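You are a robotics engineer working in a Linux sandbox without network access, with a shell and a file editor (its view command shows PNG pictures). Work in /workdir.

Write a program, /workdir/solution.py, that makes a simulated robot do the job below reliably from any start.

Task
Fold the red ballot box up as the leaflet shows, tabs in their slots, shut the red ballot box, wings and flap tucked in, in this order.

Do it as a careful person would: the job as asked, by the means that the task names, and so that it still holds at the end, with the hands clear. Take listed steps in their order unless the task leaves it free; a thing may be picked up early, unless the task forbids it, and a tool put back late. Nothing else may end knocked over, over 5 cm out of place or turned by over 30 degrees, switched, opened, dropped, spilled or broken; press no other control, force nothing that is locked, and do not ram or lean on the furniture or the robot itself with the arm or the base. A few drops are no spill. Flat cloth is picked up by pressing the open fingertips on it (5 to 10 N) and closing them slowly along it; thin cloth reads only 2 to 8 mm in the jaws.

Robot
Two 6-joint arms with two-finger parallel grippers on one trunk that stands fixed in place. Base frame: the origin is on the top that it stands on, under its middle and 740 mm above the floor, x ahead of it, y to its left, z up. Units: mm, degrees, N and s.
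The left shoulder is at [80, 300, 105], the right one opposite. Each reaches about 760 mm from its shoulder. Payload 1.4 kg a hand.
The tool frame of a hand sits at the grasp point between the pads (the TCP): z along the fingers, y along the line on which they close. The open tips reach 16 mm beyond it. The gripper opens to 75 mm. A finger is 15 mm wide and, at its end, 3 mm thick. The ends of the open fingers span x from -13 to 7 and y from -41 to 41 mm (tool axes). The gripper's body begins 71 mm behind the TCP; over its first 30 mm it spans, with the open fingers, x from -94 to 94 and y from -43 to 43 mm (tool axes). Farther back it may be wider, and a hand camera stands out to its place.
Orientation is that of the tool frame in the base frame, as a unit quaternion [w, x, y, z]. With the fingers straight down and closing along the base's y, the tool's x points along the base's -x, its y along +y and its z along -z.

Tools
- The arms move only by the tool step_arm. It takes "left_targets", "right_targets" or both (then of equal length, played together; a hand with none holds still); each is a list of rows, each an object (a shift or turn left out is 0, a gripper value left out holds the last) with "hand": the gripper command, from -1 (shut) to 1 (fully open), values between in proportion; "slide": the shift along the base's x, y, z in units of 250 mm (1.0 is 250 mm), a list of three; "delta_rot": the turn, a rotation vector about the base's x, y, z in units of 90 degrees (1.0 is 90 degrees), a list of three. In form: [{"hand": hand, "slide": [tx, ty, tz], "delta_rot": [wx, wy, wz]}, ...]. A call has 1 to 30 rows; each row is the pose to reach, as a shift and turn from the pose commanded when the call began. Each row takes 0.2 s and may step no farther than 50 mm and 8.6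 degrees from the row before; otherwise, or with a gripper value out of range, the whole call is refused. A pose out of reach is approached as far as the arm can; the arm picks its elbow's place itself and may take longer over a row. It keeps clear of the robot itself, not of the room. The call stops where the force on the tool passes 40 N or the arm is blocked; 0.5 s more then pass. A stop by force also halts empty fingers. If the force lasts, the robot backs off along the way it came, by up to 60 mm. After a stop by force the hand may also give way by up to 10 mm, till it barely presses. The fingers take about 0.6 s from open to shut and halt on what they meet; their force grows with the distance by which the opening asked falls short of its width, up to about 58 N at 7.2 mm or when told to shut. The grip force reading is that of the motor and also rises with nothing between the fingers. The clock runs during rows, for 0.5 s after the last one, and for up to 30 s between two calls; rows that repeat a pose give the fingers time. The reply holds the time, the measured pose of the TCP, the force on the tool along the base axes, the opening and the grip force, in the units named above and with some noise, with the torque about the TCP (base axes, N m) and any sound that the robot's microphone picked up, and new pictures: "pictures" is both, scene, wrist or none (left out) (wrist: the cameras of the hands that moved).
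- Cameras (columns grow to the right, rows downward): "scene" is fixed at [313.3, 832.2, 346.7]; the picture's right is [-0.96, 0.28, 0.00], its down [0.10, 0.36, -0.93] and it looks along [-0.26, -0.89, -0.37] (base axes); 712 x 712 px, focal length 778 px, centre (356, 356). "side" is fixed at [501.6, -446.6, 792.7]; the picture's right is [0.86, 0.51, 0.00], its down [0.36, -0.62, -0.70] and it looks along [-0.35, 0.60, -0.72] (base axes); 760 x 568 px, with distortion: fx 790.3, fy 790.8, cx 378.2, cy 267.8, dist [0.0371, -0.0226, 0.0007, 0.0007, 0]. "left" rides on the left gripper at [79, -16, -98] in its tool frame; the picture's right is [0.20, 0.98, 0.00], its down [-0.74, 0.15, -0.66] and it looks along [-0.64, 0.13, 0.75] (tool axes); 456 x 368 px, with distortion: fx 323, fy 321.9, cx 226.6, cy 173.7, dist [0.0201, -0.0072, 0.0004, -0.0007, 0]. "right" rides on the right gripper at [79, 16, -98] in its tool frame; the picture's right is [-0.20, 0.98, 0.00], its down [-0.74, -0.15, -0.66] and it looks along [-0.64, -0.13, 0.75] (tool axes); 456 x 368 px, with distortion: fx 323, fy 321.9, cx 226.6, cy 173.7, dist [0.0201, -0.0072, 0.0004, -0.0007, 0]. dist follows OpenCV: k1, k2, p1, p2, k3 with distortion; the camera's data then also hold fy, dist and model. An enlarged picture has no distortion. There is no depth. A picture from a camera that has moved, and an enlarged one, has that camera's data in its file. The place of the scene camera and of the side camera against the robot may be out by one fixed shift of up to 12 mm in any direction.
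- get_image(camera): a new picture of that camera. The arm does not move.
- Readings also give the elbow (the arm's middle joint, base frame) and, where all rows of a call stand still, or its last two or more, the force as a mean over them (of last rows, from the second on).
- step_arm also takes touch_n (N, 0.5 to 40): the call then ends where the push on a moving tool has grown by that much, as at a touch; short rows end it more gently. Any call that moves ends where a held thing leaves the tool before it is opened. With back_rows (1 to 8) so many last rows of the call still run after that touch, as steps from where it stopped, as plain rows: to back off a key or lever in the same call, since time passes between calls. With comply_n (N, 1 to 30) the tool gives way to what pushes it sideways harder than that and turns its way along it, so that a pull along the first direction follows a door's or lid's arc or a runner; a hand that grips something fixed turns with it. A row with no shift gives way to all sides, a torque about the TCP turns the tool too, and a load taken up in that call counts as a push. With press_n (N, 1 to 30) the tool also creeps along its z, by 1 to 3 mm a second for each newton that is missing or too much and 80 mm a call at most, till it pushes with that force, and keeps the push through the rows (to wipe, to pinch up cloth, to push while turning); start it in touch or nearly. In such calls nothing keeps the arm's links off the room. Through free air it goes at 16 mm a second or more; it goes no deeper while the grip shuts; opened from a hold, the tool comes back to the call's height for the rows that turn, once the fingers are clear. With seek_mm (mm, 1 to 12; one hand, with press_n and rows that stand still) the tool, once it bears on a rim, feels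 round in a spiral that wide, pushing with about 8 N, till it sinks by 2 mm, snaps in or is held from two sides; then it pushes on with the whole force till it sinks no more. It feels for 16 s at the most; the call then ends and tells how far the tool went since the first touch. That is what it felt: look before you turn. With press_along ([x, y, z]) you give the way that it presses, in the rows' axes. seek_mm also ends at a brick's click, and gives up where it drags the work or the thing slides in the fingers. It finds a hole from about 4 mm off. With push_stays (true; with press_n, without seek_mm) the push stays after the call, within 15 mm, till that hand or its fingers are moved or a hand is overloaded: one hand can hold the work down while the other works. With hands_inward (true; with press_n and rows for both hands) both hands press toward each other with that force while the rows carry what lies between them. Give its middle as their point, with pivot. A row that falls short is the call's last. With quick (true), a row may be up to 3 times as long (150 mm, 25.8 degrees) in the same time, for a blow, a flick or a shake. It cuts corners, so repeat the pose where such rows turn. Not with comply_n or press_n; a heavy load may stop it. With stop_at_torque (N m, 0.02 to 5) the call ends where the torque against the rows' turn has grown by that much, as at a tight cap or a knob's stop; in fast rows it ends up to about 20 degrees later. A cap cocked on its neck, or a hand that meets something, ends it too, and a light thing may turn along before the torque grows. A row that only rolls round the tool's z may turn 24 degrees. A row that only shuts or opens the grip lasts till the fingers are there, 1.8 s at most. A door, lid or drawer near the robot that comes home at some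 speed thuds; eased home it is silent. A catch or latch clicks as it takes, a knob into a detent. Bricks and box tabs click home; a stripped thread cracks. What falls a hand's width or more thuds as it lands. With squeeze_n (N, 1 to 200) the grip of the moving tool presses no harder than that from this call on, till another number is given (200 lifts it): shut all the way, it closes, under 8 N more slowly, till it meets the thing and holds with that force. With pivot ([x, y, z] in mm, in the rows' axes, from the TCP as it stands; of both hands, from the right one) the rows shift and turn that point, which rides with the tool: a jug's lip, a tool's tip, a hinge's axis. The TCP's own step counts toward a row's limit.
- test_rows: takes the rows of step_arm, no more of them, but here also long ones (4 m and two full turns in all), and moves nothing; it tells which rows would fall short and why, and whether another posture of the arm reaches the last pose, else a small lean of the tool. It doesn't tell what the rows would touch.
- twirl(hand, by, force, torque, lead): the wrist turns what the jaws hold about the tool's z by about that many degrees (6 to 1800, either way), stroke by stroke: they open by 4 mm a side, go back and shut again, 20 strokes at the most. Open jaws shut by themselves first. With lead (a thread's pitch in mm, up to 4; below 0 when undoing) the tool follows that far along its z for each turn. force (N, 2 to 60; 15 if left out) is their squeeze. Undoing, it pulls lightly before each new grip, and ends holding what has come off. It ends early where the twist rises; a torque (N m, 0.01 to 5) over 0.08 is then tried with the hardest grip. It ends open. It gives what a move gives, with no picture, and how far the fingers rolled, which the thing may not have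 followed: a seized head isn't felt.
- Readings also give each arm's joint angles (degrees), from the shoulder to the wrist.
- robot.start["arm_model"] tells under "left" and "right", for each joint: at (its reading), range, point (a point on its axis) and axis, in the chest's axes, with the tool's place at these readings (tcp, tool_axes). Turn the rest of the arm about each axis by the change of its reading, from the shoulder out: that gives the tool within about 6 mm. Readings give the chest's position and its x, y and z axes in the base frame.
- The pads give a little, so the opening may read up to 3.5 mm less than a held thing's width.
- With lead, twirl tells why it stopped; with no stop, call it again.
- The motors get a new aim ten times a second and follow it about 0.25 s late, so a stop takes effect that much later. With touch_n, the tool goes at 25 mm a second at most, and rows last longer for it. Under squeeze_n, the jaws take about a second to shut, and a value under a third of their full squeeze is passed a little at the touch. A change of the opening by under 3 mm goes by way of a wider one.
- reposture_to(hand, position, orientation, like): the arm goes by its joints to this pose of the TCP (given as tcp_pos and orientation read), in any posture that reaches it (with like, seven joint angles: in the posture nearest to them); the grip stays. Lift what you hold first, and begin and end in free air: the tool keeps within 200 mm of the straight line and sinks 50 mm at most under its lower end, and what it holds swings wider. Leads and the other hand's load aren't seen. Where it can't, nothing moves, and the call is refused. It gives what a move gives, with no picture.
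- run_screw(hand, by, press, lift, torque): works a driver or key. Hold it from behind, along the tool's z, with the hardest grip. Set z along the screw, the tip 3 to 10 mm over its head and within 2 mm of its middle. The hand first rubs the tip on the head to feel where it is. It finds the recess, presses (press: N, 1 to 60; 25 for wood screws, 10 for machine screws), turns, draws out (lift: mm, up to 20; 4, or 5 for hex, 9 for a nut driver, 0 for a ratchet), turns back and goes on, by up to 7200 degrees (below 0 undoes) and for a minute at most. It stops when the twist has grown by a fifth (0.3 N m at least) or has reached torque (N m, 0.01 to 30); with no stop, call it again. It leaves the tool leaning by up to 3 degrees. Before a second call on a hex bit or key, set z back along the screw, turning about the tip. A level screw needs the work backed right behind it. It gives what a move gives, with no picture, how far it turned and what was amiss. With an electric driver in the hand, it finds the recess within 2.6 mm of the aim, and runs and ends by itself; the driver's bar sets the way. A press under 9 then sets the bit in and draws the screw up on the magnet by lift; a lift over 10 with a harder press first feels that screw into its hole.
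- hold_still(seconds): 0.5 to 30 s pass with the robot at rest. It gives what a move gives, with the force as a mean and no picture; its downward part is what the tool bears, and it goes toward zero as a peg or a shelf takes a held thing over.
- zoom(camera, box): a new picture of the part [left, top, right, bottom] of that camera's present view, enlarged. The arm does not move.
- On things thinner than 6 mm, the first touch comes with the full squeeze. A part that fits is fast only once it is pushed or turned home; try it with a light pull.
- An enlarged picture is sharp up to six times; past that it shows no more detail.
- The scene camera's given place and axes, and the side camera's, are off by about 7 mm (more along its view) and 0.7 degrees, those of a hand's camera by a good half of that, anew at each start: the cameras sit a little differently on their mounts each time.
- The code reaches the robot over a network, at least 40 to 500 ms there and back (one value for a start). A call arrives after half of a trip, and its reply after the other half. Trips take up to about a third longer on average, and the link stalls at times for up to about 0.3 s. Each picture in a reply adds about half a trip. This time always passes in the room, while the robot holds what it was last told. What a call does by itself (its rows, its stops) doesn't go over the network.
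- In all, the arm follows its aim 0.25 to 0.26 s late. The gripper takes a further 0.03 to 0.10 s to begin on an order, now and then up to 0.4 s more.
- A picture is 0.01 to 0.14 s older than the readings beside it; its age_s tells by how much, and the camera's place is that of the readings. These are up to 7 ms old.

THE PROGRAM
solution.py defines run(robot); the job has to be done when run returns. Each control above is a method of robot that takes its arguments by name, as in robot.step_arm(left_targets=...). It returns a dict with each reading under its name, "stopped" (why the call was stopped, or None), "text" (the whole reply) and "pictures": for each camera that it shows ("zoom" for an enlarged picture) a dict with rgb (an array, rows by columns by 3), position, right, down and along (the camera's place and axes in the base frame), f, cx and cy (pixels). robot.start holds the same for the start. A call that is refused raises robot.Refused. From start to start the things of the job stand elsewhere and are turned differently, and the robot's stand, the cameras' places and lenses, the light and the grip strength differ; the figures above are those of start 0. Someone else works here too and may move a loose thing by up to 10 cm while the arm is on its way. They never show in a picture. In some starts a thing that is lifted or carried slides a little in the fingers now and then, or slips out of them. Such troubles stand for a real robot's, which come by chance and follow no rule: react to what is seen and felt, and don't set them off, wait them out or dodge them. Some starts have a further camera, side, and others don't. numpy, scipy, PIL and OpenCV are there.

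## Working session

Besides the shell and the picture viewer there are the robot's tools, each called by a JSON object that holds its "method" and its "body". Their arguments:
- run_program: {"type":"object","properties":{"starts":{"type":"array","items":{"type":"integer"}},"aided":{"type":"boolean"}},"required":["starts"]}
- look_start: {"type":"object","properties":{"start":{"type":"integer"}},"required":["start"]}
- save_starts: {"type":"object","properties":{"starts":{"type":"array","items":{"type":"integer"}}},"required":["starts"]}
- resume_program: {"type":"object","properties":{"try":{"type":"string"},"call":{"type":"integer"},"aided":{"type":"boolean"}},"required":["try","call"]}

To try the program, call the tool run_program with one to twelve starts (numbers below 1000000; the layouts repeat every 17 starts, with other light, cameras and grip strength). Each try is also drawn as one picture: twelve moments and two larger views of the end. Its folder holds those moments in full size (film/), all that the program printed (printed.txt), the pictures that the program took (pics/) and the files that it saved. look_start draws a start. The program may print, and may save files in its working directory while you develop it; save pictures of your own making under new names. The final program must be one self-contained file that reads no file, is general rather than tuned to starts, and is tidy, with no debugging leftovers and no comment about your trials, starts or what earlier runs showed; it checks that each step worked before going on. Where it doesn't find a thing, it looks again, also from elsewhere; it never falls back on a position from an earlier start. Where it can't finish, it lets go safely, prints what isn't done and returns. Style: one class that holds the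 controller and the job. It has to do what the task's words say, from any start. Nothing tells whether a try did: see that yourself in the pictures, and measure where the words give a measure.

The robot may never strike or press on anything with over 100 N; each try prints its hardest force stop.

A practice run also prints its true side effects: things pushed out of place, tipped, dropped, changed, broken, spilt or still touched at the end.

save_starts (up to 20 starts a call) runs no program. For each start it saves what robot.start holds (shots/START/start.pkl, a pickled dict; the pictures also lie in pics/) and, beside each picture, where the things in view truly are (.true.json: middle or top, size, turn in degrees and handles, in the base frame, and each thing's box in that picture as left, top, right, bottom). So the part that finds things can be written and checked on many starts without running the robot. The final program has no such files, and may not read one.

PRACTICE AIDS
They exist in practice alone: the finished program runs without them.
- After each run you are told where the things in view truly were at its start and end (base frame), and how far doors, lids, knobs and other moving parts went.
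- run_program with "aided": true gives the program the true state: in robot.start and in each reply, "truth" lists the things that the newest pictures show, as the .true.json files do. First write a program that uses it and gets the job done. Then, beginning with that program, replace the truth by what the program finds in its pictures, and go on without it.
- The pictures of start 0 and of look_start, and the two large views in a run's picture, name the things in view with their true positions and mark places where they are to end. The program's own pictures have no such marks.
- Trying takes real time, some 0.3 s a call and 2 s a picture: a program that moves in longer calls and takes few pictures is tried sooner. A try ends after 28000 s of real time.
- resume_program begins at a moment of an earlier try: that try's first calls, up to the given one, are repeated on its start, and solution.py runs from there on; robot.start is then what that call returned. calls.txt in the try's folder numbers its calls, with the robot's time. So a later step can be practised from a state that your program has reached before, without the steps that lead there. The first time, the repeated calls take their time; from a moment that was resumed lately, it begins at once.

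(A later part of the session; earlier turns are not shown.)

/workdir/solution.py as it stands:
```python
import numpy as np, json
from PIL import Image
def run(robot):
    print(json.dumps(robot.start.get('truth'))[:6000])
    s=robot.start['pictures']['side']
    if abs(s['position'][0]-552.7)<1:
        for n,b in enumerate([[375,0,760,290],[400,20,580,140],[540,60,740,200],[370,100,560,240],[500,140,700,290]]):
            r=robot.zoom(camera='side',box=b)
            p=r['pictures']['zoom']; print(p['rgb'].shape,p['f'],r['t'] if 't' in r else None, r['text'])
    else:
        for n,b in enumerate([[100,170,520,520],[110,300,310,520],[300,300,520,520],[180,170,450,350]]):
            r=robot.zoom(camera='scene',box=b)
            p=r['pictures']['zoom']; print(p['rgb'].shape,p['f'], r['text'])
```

View /workdir/runs/002_start16/pics/001_zoom.png

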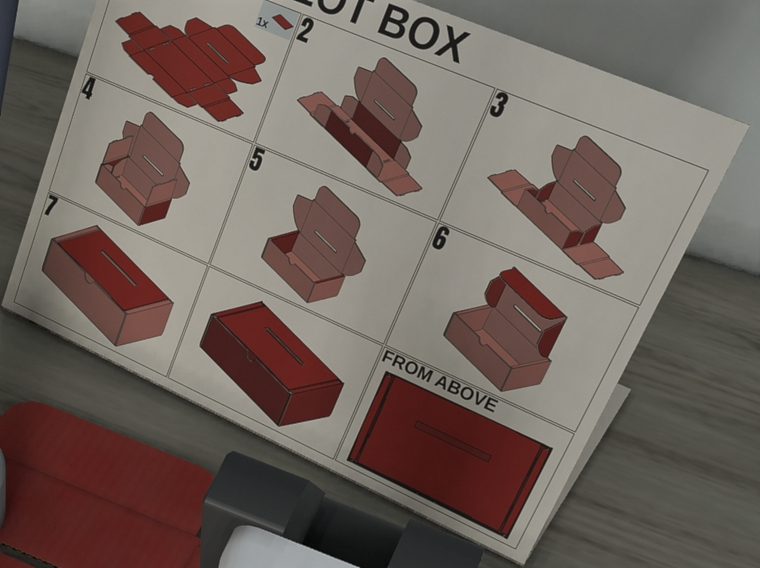

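View /workdir/runs/002_start16/pics/003_zoom.png

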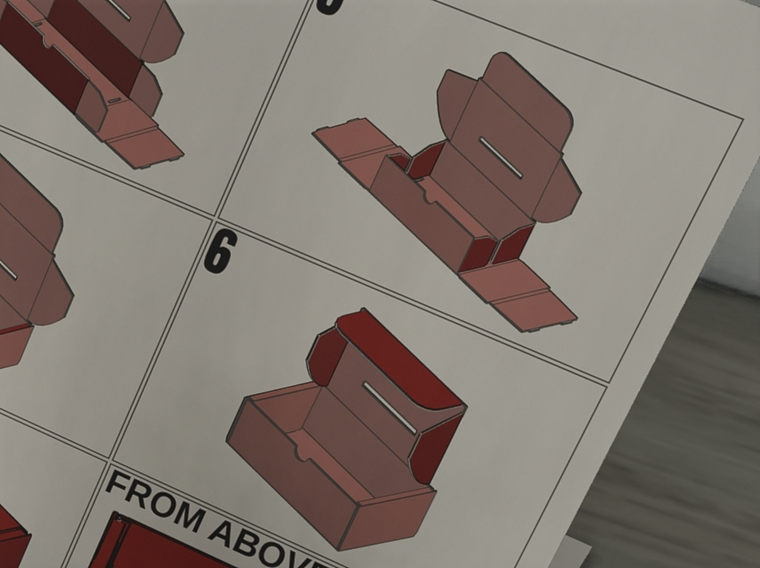

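View /workdir/runs/002_start13/pics/001_zoom.png

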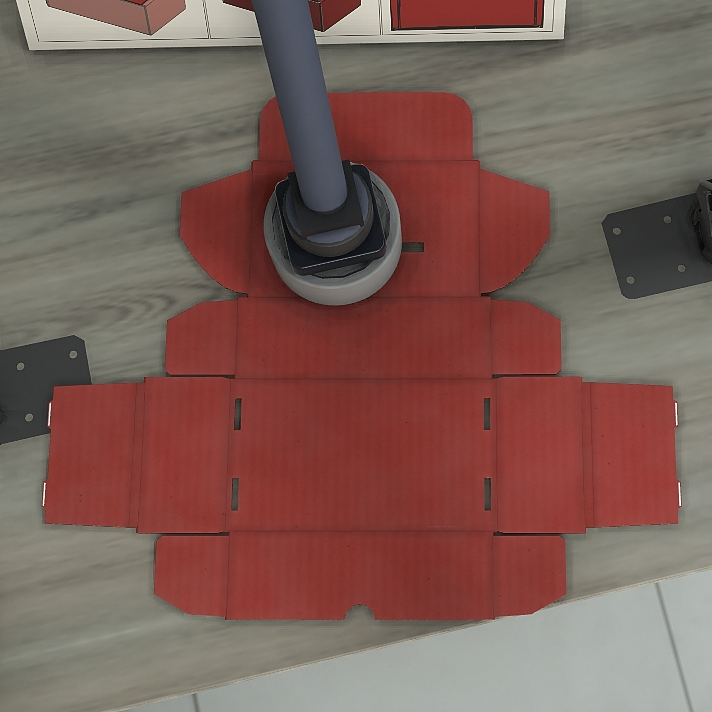

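View /workdir/runs/002_start13/pics/002_zoom.png

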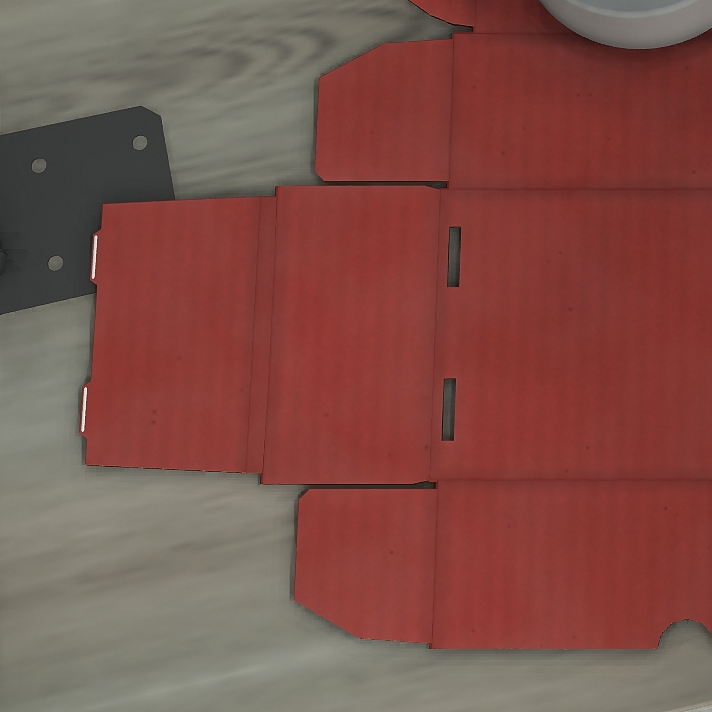

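View /workdir/runs/002_start13/film.png

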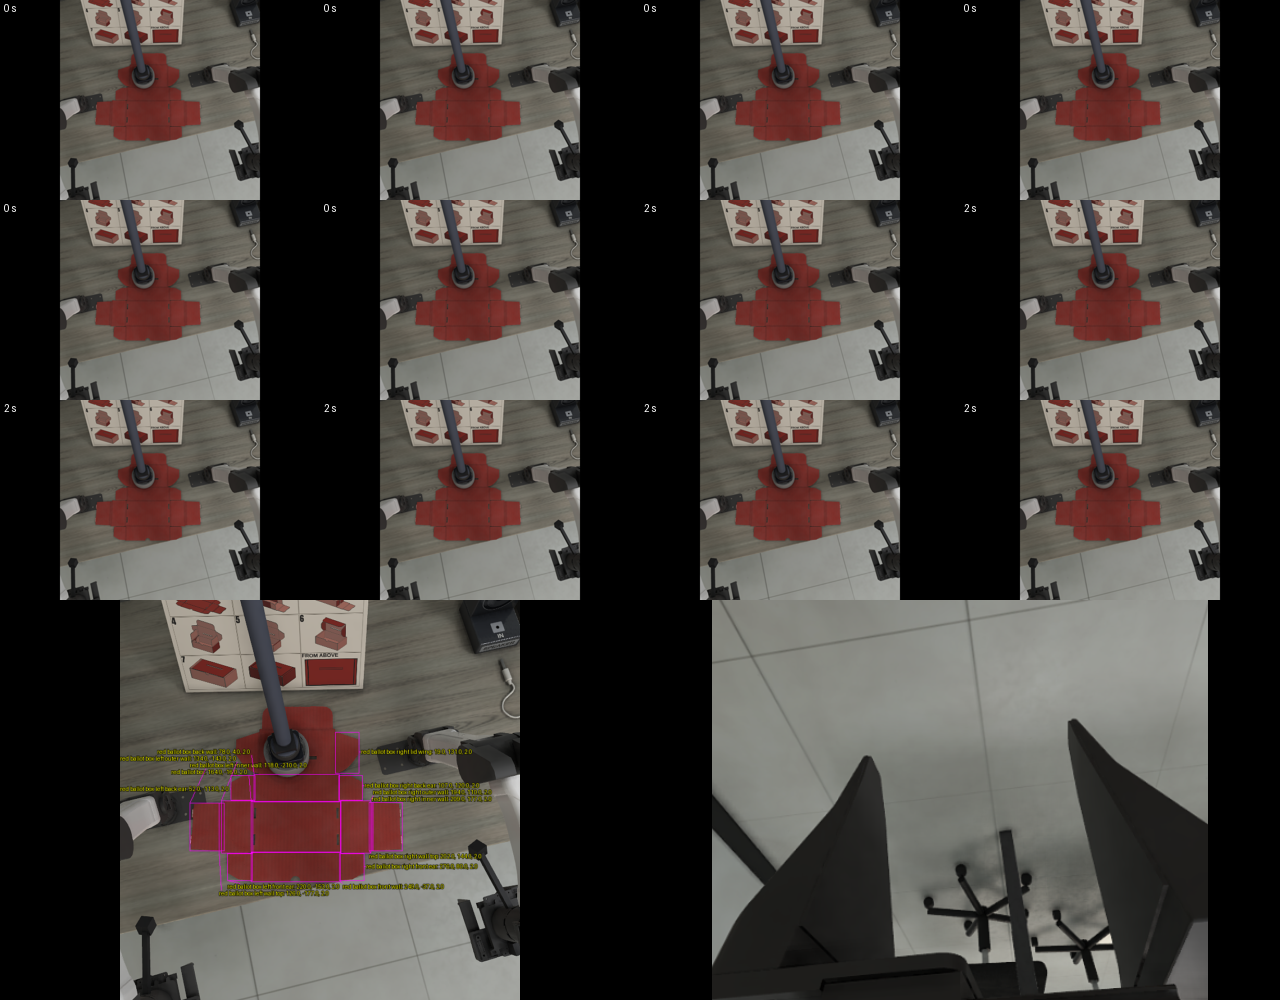

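```bash
cd /workdir; mkdir -p dev; cat > dev/geo.py <<'E'
import pickle,json,numpy as np,collections
acc=collections.defaultdict(list)
for i in range(17):
    t=json.load(open(f'shots/{i}/pics/000_scene.true.json'))['things']
    d={x['name'][15:]:x for x in t}
    c=np.array(d['']['centre'][:2])
    u=np.array(d['right inner wall']['centre'][:2])-np.array(d['left inner wall']['centre'][:2]); u/=np.linalg.norm(u)
    R=np.array([u,[-u[1],u[0]]])
    for n,x in d.items():
        for k in ('centre','pivot'):
            if k in x: acc[n,k].append(R@(np.array(x[k][:2])-c))
        if 'handles' in x: acc[n,'h'].append(R@(np.array(x['handles'][0][:2])-c))
for k in sorted(acc): print(k,len(acc[k]),np.mean(acc[k],0).round(1))
from scipy.spatial.transform import Rotation as Ro
for i in (0,4):
  s=pickle.load(open(f'shots/{i}/start.pkl','rb'))
  for h in ('left','right'):
    m=s['arm_model'][h]
    P=np.array(m['point']+[m['tcp']],float);A=np.array(m['axis'],float);T=np.array(m['tool_axes'])
    ref=[0,0,0,90,90,90,0]
    for j in range(7):
        if j==2: continue
        R=Ro.from_rotvec(A[j]/np.linalg.norm(A[j])*np.radians(ref[j]-m['at'][j])).as_matrix()
        P[j+1:]=(P[j+1:]-P[j])@R.T+P[j];A[j+1:]=A[j+1:]@R.T;T=T@R.T
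    print(h,P.round(1).tolist(),A.round(3).tolist(),T.round(3).tolist())
E
python3 dev/geo.py
```

```text
('', 'centre') 17 [0. 0.]
('back wall', 'centre') 16 [-33.5  79.1]
('back wall', 'pivot') 16 [-33.4  47.2]
('front wall', 'centre') 16 [ -0.1 -88. ]
('front wall', 'pivot') 16 [ -0.1 -56.6]
('left back ear', 'centre') 17 [-151.4   77.9]
('left back ear', 'h') 17 [-170.9   74.1]
('left back ear', 'pivot') 17 [-126.3   80.1]
('left front ear', 'centre') 16 [-119.9  -86.7]
('left front ear', 'h') 16 [-139.4  -82.8]
('left front ear', 'pivot') 16 [-95.  -88.9]
('left inner wall', 'centre') 17 [-230.5   -8.6]
('left inner wall', 'h') 17 [-253.9   -8.7]
('left inner wall', 'pivot') 17 [-199.6   -8.7]
('left lid wing', 'centre') 7 [-186.5  154. ]
('left lid wing', 'h') 7 [-209.2  165.4]
('left lid wing', 'pivot') 7 [-163.3  152.2]
('left outer wall', 'centre') 17 [-161.5   -8.7]
('left outer wall', 'pivot') 17 [-129.6   -8.6]
('left wall top', 'centre') 17 [-196.4   -8.7]
('left wall top', 'pivot') 17 [-192.6   -8.7]
('let', 'centre') 1 [-590.3  249. ]
('lid', 'centre') 7 [-76.4 154.6]
('lid', 'pivot') 7 [-76.3  98.9]
('right back ear', 'centre') 17 [88.4 77.9]
('right back ear', 'h') 17 [108.   74.1]
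('right back ear', 'pivot') 17 [63.5 80.1]
('right front ear', 'centre') 15 [119.8 -86.7]
('right front ear', 'h') 15 [139.5 -82.8]
('right front ear', 'pivot') 15 [ 94.9 -88.8]
('right inner wall', 'centre') 17 [167.5  -8.6]
('right inner wall', 'h') 17 [191.   -8.8]
('right inner wall', 'pivot') 17 [136.6  -8.6]
('right lid wing', 'centre') 11 [ 61.6 161.7]
('right lid wing', 'h') 11 [ 84.4 173.1]
('right lid wing', 'pivot') 11 [ 38.5 159.6]
('right outer wall', 'centre') 16 [129.8  -0.2]
('right outer wall', 'pivot') 16 [98.2 -0.1]
('right wall top', 'centre') 17 [133.4  -8.7]
('right wall top', 'pivot') 17 [129.9  -8.7]
('tuck flap', 'centre') 1 [-533.4  112.2]
('tuck flap', 'h') 1 [-533.9  132.4]
('tuck flap', 'pivot') 1 [-533.8   84. ]
left [[60.0, 300.0, -40.9], [80.0, 300.0, 0.0], [80.0, 300.0, 0.0], [80.0, 300.0, 264.0], [325.0, 299.9, 324.0], [364.5, 300.0, 250.1], [325.0, 300.0, 214.8], [281.0, 300.0, 83.7]] [[0.0, 0.0, -1.0], [-0.0, 1.0, 0.0], [0.0, 0.0, 0.0], [-0.0, 1.0, -0.0], [-0.0, 1.0, 0.0], [1.0, 0.0, -0.0], [0.0, 0.0, 1.0]] [[-1.0, 0.0, 0.0], [0.0, 1.0, 0.0], [-0.0, -0.0, -1.0]]
right [[60.0, -300.0, -40.9], [80.0, -300.0, 0.0], [80.0, -300.0, 0.0], [80.0, -299.9, 264.0], [325.0, -300.0, 324.0], [364.5, -300.0, 250.0], [325.0, -300.0, 214.7], [281.1, -300.0, 83.7]] [[0.0, 0.0, 1.0], [-0.0, 1.0, 0.0], [0.0, 0.0, 0.0], [-0.0, 1.0, -0.0], [-0.0, 1.0, -0.0], [-1.0, -0.0, 0.0], [-0.0, -0.0, -1.0]] [[-1.0, -0.0, 0.0], [-0.0, 1.0, -0.0], [-0.0, -0.0, -1.0]]
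left [[60.0, 300.0, -40.9], [80.0, 300.0, 0.0], [80.0, 300.0, 0.0], [80.0, 299.9, 264.1], [325.0, 299.9, 324.1], [364.5, 300.0, 250.0], [325.0, 300.0, 214.7], [281.0, 300.0, 83.7]] [[0.0, 0.0, -1.0], [-0.0, 1.0, 0.0], [0.0, 0.0, 0.0], [-0.0, 1.0, 0.0], [-0.0, 1.0, 0.0], [1.0, 0.0, -0.0], [0.0, 0.0, 1.0]] [[-1.0, -0.0, 0.0], [-0.0, 1.0, -0.0], [-0.0, -0.0, -1.0]]
right [[60.0, -300.0, -40.9], [80.0, -299.9, 0.0], [80.0, -299.9, 0.0], [80.0, -300.0, 264.0], [325.0, -300.0, 324.0], [364.5, -300.0, 250.0], [325.0, -300.0, 214.7], [281.0, -300.0, 83.7]] [[0.0, 0.0, 1.0], [-0.0, 1.0, 0.0], [0.0, 0.0, 0.0], [-0.0, 1.0, -0.0], [-0.0, 1.0, 0.0], [-1.0, -0.0, 0.0], [-0.0, 0.0, -1.0]] [[-1.0, -0.0, 0.0], [-0.0, 1.0, 0.0], [-0.0, 0.0, -1.0]]
```

```bash
cd /workdir; cat > dev/geo.py <<'E'
import pickle,json,numpy as np,collections
acc=collections.defaultdict(list)
for i in range(17):
    t=json.load(open(f'shots/{i}/pics/000_scene.true.json'))['things']
    d={x['name'][15:]:x for x in t if x['name'].startswith('red ballot box')}
    for x in t:
        if not x['name'].startswith('red ballot box') or 'leaf' in x['name']: print(i,x)
    c=np.array(d['']['centre'][:2])
    u=np.array(d['right inner wall']['centre'][:2])-np.array(d['left inner wall']['centre'][:2]); u/=np.linalg.norm(u)
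    R=np.array([u,[-u[1],u[0]]])
    for n,x in d.items():
        for k in ('centre','pivot'):
            if k in x: acc[n,k].append(R@(np.array(x[k][:2])-c))
        if 'handles' in x: acc[n,'h'].append(R@(np.array(x['handles'][0][:2])-c))
for k in sorted(acc): print(k,len(acc[k]),np.mean(acc[k],0).round(1))
E
python3 dev/geo.py | grep -v "^('left"
```

```text
4 {'name': 'loudspeaker', 'centre': [463.0, -500.0, 76.0], 'size': [110.0, 130.0, 152.0], 'yaw': -90.0, 'tilt': 0, 'foot_top_z': [0.0, 152.0], 'box': [481, 208, 578, 321]}
4 {'name': 'white plug', 'centre': [335.0, -501.0, 7.0], 'size': [15.0, 15.0, 69.0], 'yaw': -90.0, 'tilt': 90, 'foot_top_z': [-3.0, 17.0], 'box': [565, 316, 580, 323]}
4 {'name': 'ballot box leaflet', 'centre': [511.0, 115.0, 133.0], 'size': [420.0, 193.0, 265.0], 'yaw': -77.0, 'tilt': 0, 'foot_top_z': [0.0, 265.0], 'box': [17, 166, 338, 440]}
('', 'centre') 17 [0. 0.]
('back wall', 'centre') 16 [-0.2 88.1]
('back wall', 'pivot') 16 [-0.  56.3]
('front wall', 'centre') 16 [ -0.1 -88. ]
('front wall', 'pivot') 16 [ -0.1 -56.6]
('lid', 'centre') 7 [ -0.2 175.3]
('lid', 'pivot') 7 [-1.000e-01  1.196e+02]
('right back ear', 'centre') 17 [119.8  86.4]
('right back ear', 'h') 17 [139.4  82.6]
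('right back ear', 'pivot') 17 [94.8 88.6]
('right front ear', 'centre') 15 [119.8 -86.7]
('right front ear', 'h') 15 [139.5 -82.8]
('right front ear', 'pivot') 15 [ 94.9 -88.8]
('right inner wall', 'centre') 17 [ 1.989e+02 -1.000e-01]
('right inner wall', 'h') 17 [222.4  -0.3]
('right inner wall', 'pivot') 17 [ 1.68e+02 -1.00e-01]
('right lid wing', 'centre') 11 [110.1 174.9]
('right lid wing', 'h') 11 [132.9 186.2]
('right lid wing', 'pivot') 11 [ 87.  172.8]
('right outer wall', 'centre') 16 [129.8  -0.2]
('right outer wall', 'pivot') 16 [98.2 -0.1]
('right wall top', 'centre') 17 [164.8  -0.2]
('right wall top', 'pivot') 17 [161.2  -0.2]
('tuck flap', 'centre') 1 [ -0.  256.9]
('tuck flap', 'h') 1 [ -0.6 277.1]
('tuck flap', 'pivot') 1 [ -0.4 228.7]
```

```bash
cd /workdir; cat > dev/kin.py <<'E'
import numpy as np
from scipy.spatial.transform import Rotation as Rot
def rx(a): return Rot.from_rotvec([np.radians(a),0,0]).as_matrix()
def ry(a): return Rot.from_rotvec([0,np.radians(a),0]).as_matrix()
def rz(a): return Rot.from_rotvec([0,0,np.radians(a)]).as_matrix()
T0=np.diag([-1.,1,-1])
LO=np.array([-148,-88,2,-88,2,-118.]);HI=np.array([173,118,175,88,178,118.])
def fk(h,q,links=False):
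    s=1 if h=='left' else -1
    if len(q)==7: q=[q[0],q[1],*q[3:]]
    R=rz(-s*q[0]);p=np.array([60,300.*s,105])+R@[20,0,0];L=[p]
    R=R@ry(q[1]);p=p+R@[0,0,264];L.append(p)
    R=R@ry(q[2]-90);p=p+R@[245,0,60];L.append(p)
    R=R@ry(q[3]-90);p=p+R@[0,0,-73.9];L.append(p)
    R=R@rx(s*(q[4]-90))@rz(s*q[5]);p=p+R@[-44,0,-166.4]
    return (p,R@T0,L) if links else (p,R@T0)
def ik(h,p,R):
    s=1 if h=='left' else -1
    W=p-166.4*R[:,2]-44*R[:,0]-np.array([60,300.*s,105])
    a=np.degrees(np.arctan2(W[1],W[0]))
    M=rz(-a)@R@T0
    pit,q6,q7=Rot.from_matrix(M).as_euler('YXZ',degrees=True)
    w=np.array([np.hypot(W[0],W[1])-20,0,W[2]])-ry(pit)@[0,0,-73.9]
    d=np.hypot(w[0],w[2]);l2=np.hypot(245,60)
    c=(d*d-264**2-l2**2)/(2*264*l2)
    if abs(c)>1: return None
    e=np.arccos(c)
    q2=np.degrees(np.arctan2(w[0],w[2])-np.arctan2(l2*np.sin(e),264+l2*np.cos(e)))
    q4=np.degrees(e+np.arctan2(60,245))
    q5=(pit+180-q2-q4+180)%360-180
    return np.array([-s*a,q2,q4,q5,90+s*q6,s*q7])
def margin(h,p,R):
    q=ik(h,p,R)
    return -99 if q is None else min((q-LO).min(),(HI-q).min())
def tool(z,x):
    z=np.array(z,float);z/=np.linalg.norm(z);x=np.array(x,float);x=x-z*(x@z);x/=np.linalg.norm(x)
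    return np.column_stack([x,np.cross(z,x),z])
def quat(R): return np.roll(Rot.from_matrix(R).as_quat(),1).tolist()
def qmat(q): return Rot.from_quat(np.roll(q,-1)).as_matrix()
E
python3 -c "
import sys;sys.path.insert(0,'dev')
from kin import *
import pickle
s=pickle.load(open('shots/0/start.pkl','rb'))
for h in ('left','right'):
    q=s['arm_model'][h]['at'];p,R=fk(h,q);print(p,s[h+'_tcp_pos'],quat(R),s[h+'_orientation'],ik(h,p,R),q)
    q=[40,10,120,30,60,50];print(ik(h,*fk(h,q)))
"
cat > dev/exp.py <<'E'
import pickle
def run(robot):
    log=[]
    def show(r,tag):
        print(tag,r['t'],r['stopped'])
        for h in ('left','right'):
            print('  ',h,r[h+'_tcp_pos'],r[h+'_orientation'],r[h+'_contact_force'],r[h+'_joint angles'],r[h+'_gripper_width'])
        log.append({k:v for k,v in r.items() if k!='pictures'})
    r=robot.step_arm(left_targets=[{}],right_targets=[{}]);print(r['text']);print(list(r));show(r,'zero')
    R=tool([0,0,-1],[-0.4,1,0])
    r=robot.reposture_to(hand='left',position=[170,100,150],orientation=quat(R));print(r['text']);show(r,'rep');print(quat(R))
    r=robot.hold_still(seconds=1);show(r,'hold')
    r=robot.get_image(camera='left');print(r['text'],list(r))
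    r=robot.zoom(camera='left',box=[0,0,456,368]);print(r['text'])
    for d in ([0,0,-20],[0,0,-20],[0,0,20],[0,0,3],[0,0,3],[0,0,-3],[0,0,-3],[0,0,-3],[20,0,0],[-3,0,0],[-3,0,0],[-3,0,0],[-11,0,0],[0,20,0],[0,-3,0],[0,-3,0],[0,-14,0]):
        r=robot.step_arm(left_targets=[{'slide':[x/250 for x in d]}]);print(d,r['t'],r['left_tcp_pos'],r['left_orientation'],r['left_contact_force'])
    r=robot.step_arm(left_targets=[{'hand':-1}],pictures='both');show(r,'shut');print(list(r['pictures']))
    r=robot.step_arm(left_targets=[{'slide':[0,0,-(i+1)*5/250]} for i in range(30)],touch_n=6,pictures='both');print(r['text']);show(r,'touch')
    r=robot.step_arm(left_targets=[{}]);show(r,'zero')
    for i in range(5):
        r=robot.step_arm(left_targets=[{'slide':[0,0,-3/250]}]);print(r['t'],r['left_tcp_pos'],r['left_orientation'],r['left_contact_force'],r['stopped'])
    r=robot.get_image(camera='left')
    r=robot.step_arm(left_targets=[{'slide':[(i+1)*4/250,0,0]} for i in range(12)],pictures='both');show(r,'drag')
    print([x for x in r['truth'] if x['name']=='red ballot box'])
    r=robot.step_arm(left_targets=[{'slide':[0,0,(i+1)*20/250]} for i in range(5)]);show(r,'up')
    print([x for x in r['truth'] if x['name']=='red ballot box'] if 'truth' in r else 'no truth')
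    pickle.dump(log,open('log.pkl','wb'))
E
cat dev/kin.py dev/exp.py > solution.py
```

```text
[397.76842112 295.79295053 115.3702467 ] [397.9, 295.7, 115.4] [-0.006226518328377313, -0.0009820747048379303, 0.999973922710299, -0.0035241875883319372] [-0.006, -0.001, 1.0, -0.003] [ 0.44 25.29 75.88 79.54 89.59  0.55] [0.44, 25.29, 0.0, 75.88, 79.54, 89.59, 0.55]
[ 40.  10. 120.  30.  60.  50.]
[ 397.14381816 -296.10687619  120.60913889] [397.1, -296.2, 120.6] [-0.014071320315148423, 0.00012771690918069172, 0.999897148241295, 0.002770301771467609] [-0.014, 0.0, 1.0, 0.003] [ 0.44 26.13 73.64 81.84 89.67  0.45] [0.44, 26.13, 0.0, 73.64, 81.84, 89.67, 0.45]
[ 40.  10. 120.  30.  60.  50.]
```

{"method": "run_program", "body": {"starts": [13], "aided": true}}

```text
start 13: the program ran to its end; ended at 40 s after 33 calls; force stops 0; side effects: none; picture: runs/003_start13/film.png
truly, at the start (base frame, mm): red ballot box middle [164.0, -16.0, 2.0], turned 77.0 degrees; red ballot box right inner wall middle [209.0, 177.0, 2.0], turned to 0.0 degrees (shut 90.0, open 0.0); red ballot box left front ear middle [220.0, -153.0, 2.0], turned to -0.0 degrees (shut 90.0, open 0.0); red ballot box right front ear middle [276.0, 80.0, 2.0], turned to -0.0 degrees (shut 90.0, open 0.0); red ballot box right wall top middle [202.0, 144.0, 2.0], turned to 0.0 degrees (shut 90.0, open 0.0); red ballot box right outer wall middle [194.0, 110.0, 2.0], turned to -0.0 degrees (shut 90.0, open 0.0); red ballot box left inner wall middle [118.0, -210.0, 2.0], turned to 0.0 degrees (shut 90.0, open 0.0); red ballot box left wall top middle [126.0, -177.0, 2.0], turned to 0.0 degrees (shut 90.0, open 0.0); red ballot box front wall middle [249.0, -37.0, 2.0],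 turned to 0.0 degrees (shut 90.0, open 0.0); red ballot box left outer wall middle [134.0, -143.0, 2.0], turned to -0.0 degrees (shut 90.0, open 0.0); red ballot box right back ear middle [107.0, 120.0, 2.0], turned to -0.0 degrees (shut 90.0, open 0.0); red ballot box left back ear middle [52.0, -113.0, 2.0], turned to 0.0 degrees (shut 90.0, open 0.0); red ballot box right lid wing middle [19.0, 131.0, 2.0], turned to 0.0 degrees (shut 90.0, open 0.0); red ballot box back wall middle [78.0, 4.0, 2.0], turned to -0.0 degrees (shut 90.0, open 0.0)
truly, at the end (base frame, mm): red ballot box middle [181.0, -12.0, 2.0], turned 76.0 degrees; red ballot box right outer wall middle [213.0, 114.0, 2.0], turned to 0.0 degrees (shut 90.0, open 0.0); red ballot box right wall top middle [222.0, 148.0, 2.0], turned to 0.2 degrees (shut 90.0, open 0.0); red ballot box right inner wall middle [230.0, 181.0, 2.0], turned to 0.1 degrees (shut 90.0, open 0.0); red ballot box right front ear middle [295.0, 83.0, 2.0], turned to 0.1 degrees (shut 90.0, open 0.0); red ballot box right back ear middle [127.0, 126.0, 2.0], turned to 0.0 degrees (shut 90.0, open 0.0); red ballot box front wall middle [266.0, -34.0, 2.0], turned to 0.1 degrees (shut 90.0, open 0.0); red ballot box back wall middle [96.0, 10.0, 2.0], turned to 0.0 degrees (shut 90.0, open 0.0); red ballot box right lid wing middle [39.0, 138.0, 2.0], turned to 0.0 degrees (shut 90.0, open 0.0); red ballot box lid middle [12.0, 31.0, 2.0], turned to -0.0 degrees (shut 90.0, open 0.0); red ballot box left front ear middle [236.0, -150.0, 2.0], turned to -0.0 degrees (shut 90.0, open 0.0); red ballot box left outer wall middle [149.0, -138.0, 2.0], turned to -0.0 degrees (shut 90.0, open 0.0); red ballot box left back ear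 middle [68.0, -107.0, 2.0], turned to 0.0 degrees (shut 90.0, open 0.0); red ballot box left wall top middle [141.0, -172.0, 2.0], turned to 0.0 degrees (shut 90.0, open 0.0); red ballot box tuck flap middle [-68.0, 51.0, 2.0], turned to -0.0 degrees (shut 90.0, open 0.0); red ballot box left inner wall middle [132.0, -205.0, 2.0], turned to 0.0 degrees (shut 90.0, open 0.0)
truly, parts that move: red ballot box right inner wall turns from 90 (shut) to 0 (open) degrees: 0 at the start, 0 to 0.1 on the way, 0.1 at the end; red ballot box left front ear turns from 90 (shut) to 0 (open) degrees: -0 at the start, -0 to -0 on the way, -0 at the end; red ballot box right front ear turns from 90 (shut) to 0 (open) degrees: -0 at the start, -0 to 0.1 on the way, 0.1 at the end; red ballot box right wall top turns from 90 (shut) to 0 (open) degrees: 0 at the start, 0 to 0.2 on the way, 0.2 at the end; red ballot box right outer wall turns from 90 (shut) to 0 (open) degrees: -0 at the start, -0 to -0 on the way, 0 at the end; red ballot box left inner wall turns from 90 (shut) to 0 (open) degrees: 0 at the start, 0 to 0 on the way, 0 at the end; red ballot box left wall top turns from 90 (shut) to 0 (open) degrees: 0 at the start, 0 to 0 on the way, 0 at the end; red ballot box front wall turns from 90 (shut) to 0 (open) degrees: 0 at the start, 0 to 0.1 on the way, 0.1 at the end
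9, 262.1, 367.1]
right_tcp_pos: [396.9, -296.5, 121.6]
right_orientation: [-0.016, 0.002, 1.0, 0.003]
right_contact_force: [0.2, -0.1, 0.2]
right_moment: [0.02, 0.0, 0.0]
right_gripper_width: 74.9
right_grip_force: 0.1
right_joint angles: [0.4, 26.2, 0.0, 73.3, 82.2, 89.7, 0.6]
right_elbow: [194.0, -297.4, 344.3]
left joints allow a turn about the tool's z of: [120.0, -130.0]
chest position: [0.1, -0.1, 105.0]
chest axes: [[1.0, 0.0, 0.0], [0.0, 1.0, 0.0], [0.0, 0.0, 1.0]]
stopped in row 24 (left hand): the force on the tool changed by as much as was asked; the commanded pose now lies on the row's line, as far along as the tool got
touch 28.6 stopped in row 24 (left hand): the force on the tool changed by as much as was asked; the commanded pose now lies on the row's line, as far along as the tool got
   left [169.2, 99.2, 20.9] [0.001, 0.559, 0.829, -0.003] [0.1, 0.1, 0.4] [62.4, 5.0, 0.0, 123.8, 51.0, 89.7, -5.6] 0.1
   right [396.9, -296.5, 121.6] [-0.016, 0.002, 1.0, 0.003] [0.2, -0.1, 0.2] [0.4, 26.2, 0.0, 73.3, 82.2, 89.7, 0.6] 74.9
zero 29.9 None
   left [169.4, 99.7, 20.9] [0.0, 0.559, 0.829, -0.002] [-0.1, -0.8, -0.3] [62.3, 5.0, 0.0, 123.8, 51.0, 89.8, -5.7] 0.1
   right [396.9, -296.5, 121.6] [-0.016, 0.002, 1.0, 0.003] [-0.3, -0.7, 0.1] [0.4, 26.2, 0.0, 73.3, 82.2, 89.7, 0.6] 74.9
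30.8 [169.2, 99.1, 20.4] [0.002, 0.56, 0.829, -0.002] [0.2, -0.1, 0.8] None
31.8 [169.1, 99.2, 20.3] [0.002, 0.56, 0.829, -0.002] [0.1, -0.4, 4.1] None
32.7 [169.1, 99.2, 20.1] [0.002, 0.559, 0.829, -0.002] [0.5, -0.8, 6.2] None
33.7 [169.0, 99.2, 20.0] [0.002, 0.559, 0.829, -0.002] [0.1, -1.4, 10.5] None
34.7 [169.0, 99.2, 19.8] [0.002, 0.559, 0.829, -0.002] [-0.2, -0.7, 12.6] None
drag 38.2 None
   left [191.4, 104.8, 18.9] [-0.045, 0.555, 0.83, -0.028] [-5.3, 0.2, 10.7] [55.0, 10.0, 0.0, 119.3, 54.3, 85.2, -12.6] 0.1
   right [396.9, -296.5, 121.6] [-0.016, 0.002, 1.0, 0.003] [0.7, 0.7, 0.1] [0.4, 26.2, 0.0, 73.3, 82.2, 89.7, 0.6] 74.9
[{'name': 'red ballot box', 'centre': [180.0, -12.0, 2.0], 'size': [196.0, 113.0, 3.0], 'yaw': 76.0, 'tilt': 0, 'foot_top_z': [0.0, 3.0]}]
up 40.2 None
   left [215.7, 100.9, 100.6] [-0.007, 0.558, 0.83, -0.003] [0.1, 0.0, -1.2] [54.0, 6.0, 0.0, 103.9, 70.8, 89.4, -13.9] 0.1
   right [396.9, -296.5, 121.6] [-0.016, 0.002, 1.0, 0.003] [-0.5, -0.3, -0.4] [0.4, 26.2, 0.0, 73.3, 82.2, 89.7, 0.6] 74.9
[{'name': 'red ballot box', 'centre': [181.0, -12.0, 2.0], 'size': [196.0, 113.0, 3.0], 'yaw': 76.0, 'tilt': 0, 'foot_top_z': [0.0, 3.0]}]
```

```bash
cd /workdir; cat runs/003_start13/printed.txt | grep -v "^right_\|^chest\|^   right" | cut -c1-420 | head -75; ls runs/003_start13 runs/003_start13/pics | grep -v json; ls
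```

```text
t: 0.9
left_tcp_pos: [397.1, 295.3, 115.8]
left_orientation: [-0.008, 0.0, 1.0, -0.004]
left_contact_force: [0.1, 0.4, 0.5]
left_mean force: [-0.06, -0.32, -0.03]
left_moment: [-0.03, -0.01, 0.01]
left_gripper_width: 75.2
left_grip_force: 0.1
left_joint angles: [0.5, 25.3, 0.0, 75.8, 79.7, 89.6, 0.5]
left_elbow: [191.7, 300.9, 343.3]
left joints allow a turn about the tool's z of: [120.0, -120.0]
right joints allow a turn about the tool's z of: [120.0, -120.0]
['stopped', 'text', 't', 'left_tcp_pos', 'left_orientation', 'left_contact_force', 'left_mean force', 'left_moment', 'left_gripper_width', 'left_grip_force', 'left_joint angles', 'left_elbow', 'right_tcp_pos', 'right_orientation', 'right_contact_force', 'right_mean force', 'right_moment', 'right_gripper_width', 'right_grip_force', 'right_joint angles', 'right_elbow', "left joints allow a turn about the tool's z of", 
zero 0.9 None
   left [397.1, 295.3, 115.8] [-0.008, 0.0, 1.0, -0.004] [0.1, 0.4, 0.5] [0.5, 25.3, 0.0, 75.8, 79.7, 89.6, 0.5] 75.2
t: 2.6
left_tcp_pos: [170.8, 97.0, 149.5]
left_orientation: [0.001, 0.559, 0.829, -0.002]
left_contact_force: [-0.3, 0.1, 0.2]
left_moment: [-0.01, 0.01, 0.03]
left_gripper_width: 75.2
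left_grip_force: 0.0
left_joint angles: [62.3, 0.7, 0.0, 98.3, 80.9, 89.8, -5.6]
left_elbow: [72.6, 282.2, 369.5]
rep 2.6 None
   left [170.8, 97.0, 149.5] [0.001, 0.559, 0.829, -0.002] [-0.3, 0.1, 0.2] [62.3, 0.7, 0.0, 98.3, 80.9, 89.8, -5.6] 75.2
[0.0, 0.5606288093051837, 0.8280672304692729, 0.0]
hold 4.3 None
   left [170.6, 97.1, 149.6] [0.0, 0.559, 0.829, -0.002] [0.6, -0.5, -0.5] [62.3, 0.7, 0.0, 98.3, 80.9, 89.8, -5.6] 75.2
taken ['stopped', 'text', 'taken', 'truth', 'pictures']
1.01 times; it has an f, cx and cy of its own
[0, 0, -20] 6.0 [169.4, 98.6, 130.4] [-0.004, 0.558, 0.83, 0.0] [-0.8, -1.6, 0.7]
[0, 0, -20] 7.0 [169.6, 98.7, 111.3] [-0.003, 0.559, 0.829, -0.001] [0.3, -1.2, 0.4]
[0, 0, 20] 7.9 [168.6, 100.1, 126.8] [-0.007, 0.559, 0.829, 0.002] [-0.6, 1.1, -1.1]
[0, 0, 3] 8.9 [169.2, 100.0, 129.8] [-0.006, 0.559, 0.829, 0.001] [-0.8, -0.1, -1.6]
[0, 0, 3] 9.8 [169.0, 99.8, 132.9] [-0.006, 0.56, 0.829, 0.001] [0.2, 0.2, -0.9]
[0, 0, -3] 10.8 [169.7, 99.5, 132.6] [-0.005, 0.559, 0.829, 0.0] [0.2, -0.7, 0.2]
[0, 0, -3] 11.8 [169.3, 98.9, 130.2] [-0.004, 0.56, 0.828, 0.0] [-0.1, -1.5, 1.0]
[0, 0, -3] 12.7 [169.4, 99.0, 127.3] [-0.004, 0.56, 0.828, 0.0] [-0.6, -1.2, 0.6]
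[20, 0, 0] 13.7 [186.1, 102.1, 126.8] [-0.005, 0.561, 0.828, 0.0] [-0.5, 1.1, -1.7]
[-3, 0, 0] 14.7 [185.1, 101.2, 126.8] [-0.005, 0.562, 0.827, 0.0] [0.7, -0.1, 0.3]
[-3, 0, 0] 15.6 [184.3, 100.6, 126.9] [-0.004, 0.562, 0.827, 0.0] [0.3, -0.1, 0.0]
[-3, 0, 0] 16.6 [181.7, 99.1, 126.8] [-0.005, 0.562, 0.827, 0.0] [0.9, -0.9, 0.3]
[-11, 0, 0] 17.5 [170.0, 99.5, 126.5] [-0.006, 0.563, 0.827, 0.001] [0.5, -1.2, 0.2]
[0, 20, 0] 18.5 [168.8, 117.3, 127.0] [-0.002, 0.561, 0.828, -0.001] [0.5, -1.9, 1.0]
[0, -3, 0] 19.5 [168.3, 117.7, 126.5] [-0.004, 0.561, 0.828, 0.0] [-0.4, -0.2, -0.1]
[0, -3, 0] 20.4 [168.3, 116.5, 126.7] [-0.004, 0.562, 0.827, -0.001] [0.1, 0.6, -0.4]
[0, -14, 0] 21.4 [168.4, 103.2, 126.8] [-0.004, 0.562, 0.827, 0.0] [0.0, 0.7, -0.9]
shut 22.7 None
   left [168.1, 102.6, 126.8] [-0.003, 0.561, 0.828, 0.0] [0.7, -0.3, 0.4] [62.3, -0.4, 0.0, 104.7, 76.1, 89.8, -5.9] 0.1
['scene', 'left']
t: 28.6
left_tcp_pos: [169.2, 99.2, 20.9]
left_orientation: [0.001, 0.559, 0.829, -0.003]
left_contact_force: [0.1, 0.1, 0.4]
left_moment: [0.03, 0.01, 0.03]
left_gripper_width: 0.1
left_grip_force: 46.7
left_joint angles: [62.4, 5.0, 0.0, 123.8, 51.0, 89.7, -5.6]
left_elbow: [79.9, 262.1, 367.1]
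left joints allow a turn about the tool's z of: [120.0, -130.0]
stopped in row 24 (left hand): the force on the tool changed by as much as was asked; the commanded pose now lies on the row's line, as far along as the tool got
touch 28.6 stopped in row 24 (left hand): the force on the tool changed by as much as was asked; the commanded pose now lies on the row's line, as far along as the tool got
   left [169.2, 99.2, 20.9] [0.001, 0.559, 0.829, -0.003] [0.1, 0.1, 0.4] [62.4, 5.0, 0.0, 123.8, 51.0, 89.7, -5.6] 0.1
zero 29.9 None
   left [169.4, 99.7, 20.9] [0.0, 0.559, 0.829, -0.002] [-0.1, -0.8, -0.3] [62.3, 5.0, 0.0, 123.8, 51.0, 89.8, -5.7] 0.1
30.8 [169.2, 99.1, 20.4] [0.002, 0.56, 0.829, -0.002] [0.2, -0.1, 0.8] None
31.8 [169.1, 99.2, 20.3] [0.002, 0.56, 0.829, -0.002] [0.1, -0.4, 4.1] None
32.7 [169.1, 99.2, 20.1] [0.002, 0.559, 0.829, -0.002] [0.5, -0.8, 6.2] None
33.7 [169.0, 99.2, 20.0] [0.002, 0.559, 0.829, -0.002] [0.1, -1.4, 10.5] None
34.7 [169.0, 99.2, 19.8] [0.002, 0.559, 0.829, -0.002] [-0.2, -0.7, 12.6] None
drag 38.2 None
   left [191.4, 104.8, 18.9] [-0.045, 0.555, 0.83, -0.028] [-5.3, 0.2, 10.7] [55.0, 10.0, 0.0, 119.3, 54.3, 85.2, -12.6] 0.1
[{'name': 'red ballot box', 'centre': [180.0, -12.0, 2.0], 'size': [196.0, 113.0, 3.0], 'yaw': 76.0, 'tilt': 0, 'foot_top_z': [0.0, 3.0]}]
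up 40.2 None
runs/003_start13:
calls.txt
film
film.png
log.pkl
pics
printed.txt
solution.py

runs/003_start13/pics:
000_left.png
000_right.png
000_scene.png
000_side.png
004_left.png
005_zoom.png
026_left.png
026_scene.png
027_left.png
027_scene.png
035_left.png
036_left.png
036_scene.png
dev
pics
runs
shots
solution.py
start0
```

```bash
cd /workdir; cat > dev/mont.py <<'E'
import sys
from PIL import Image, ImageDraw
import os
def mont(files,out='/workdir/pics/m.png',cols=3,w=456):
    ims=[Image.open(f).convert('RGB') for f in files]
    ims=[im.resize((w,int(im.height*w/im.width)),Image.LANCZOS) for im in ims]
    rows=[ims[i:i+cols] for i in range(0,len(ims),cols)]
    H=sum(max(i.height for i in r) for r in rows)
    W=Image.new('RGB',(w*min(cols,len(ims)),H));y=0;k=0
    d=ImageDraw.Draw(W)
    for r in rows:
        for j,im in enumerate(r):
            W.paste(im,(j*w,y));d.text((j*w+3,y+3),os.path.basename(files[k])[:-4],fill=(255,255,0));k+=1
        y+=max(i.height for i in r)
    W.save(out)
if __name__=='__main__':
    mont(sys.argv[3:],cols=int(sys.argv[1]),w=int(sys.argv[2]))
E
cd runs/003_start13/pics; python3 /workdir/dev/mont.py 3 456 004_left.png 005_zoom.png 026_left.png 027_left.png 035_left.png 036_left.png 026_scene.png 036_scene.png; cat 004_left.json 005_zoom.json
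```

```text
{"position": [126.1, 163.8, 247.7], "right": [0.8312, 0.556, -0.0046], "down": [0.4212, -0.6243, 0.6579], "along": [0.3629, -0.5487, -0.7531], "f": 323.0, "cx": 226.6, "cy": 173.7, "fy": 321.9, "dist": [0.0201, -0.0072, 0.0004, -0.0007, 0], "model": "radial", "age_s": 0.052}{"position": [126.1, 163.8, 247.7], "right": [0.8312, 0.5559, -0.0046], "down": [0.4212, -0.6244, 0.6579], "along": [0.3628, -0.5487, -0.7532], "f": 325.6, "cx": 226.1, "cy": 176.8, "age_s": 0.044}
```

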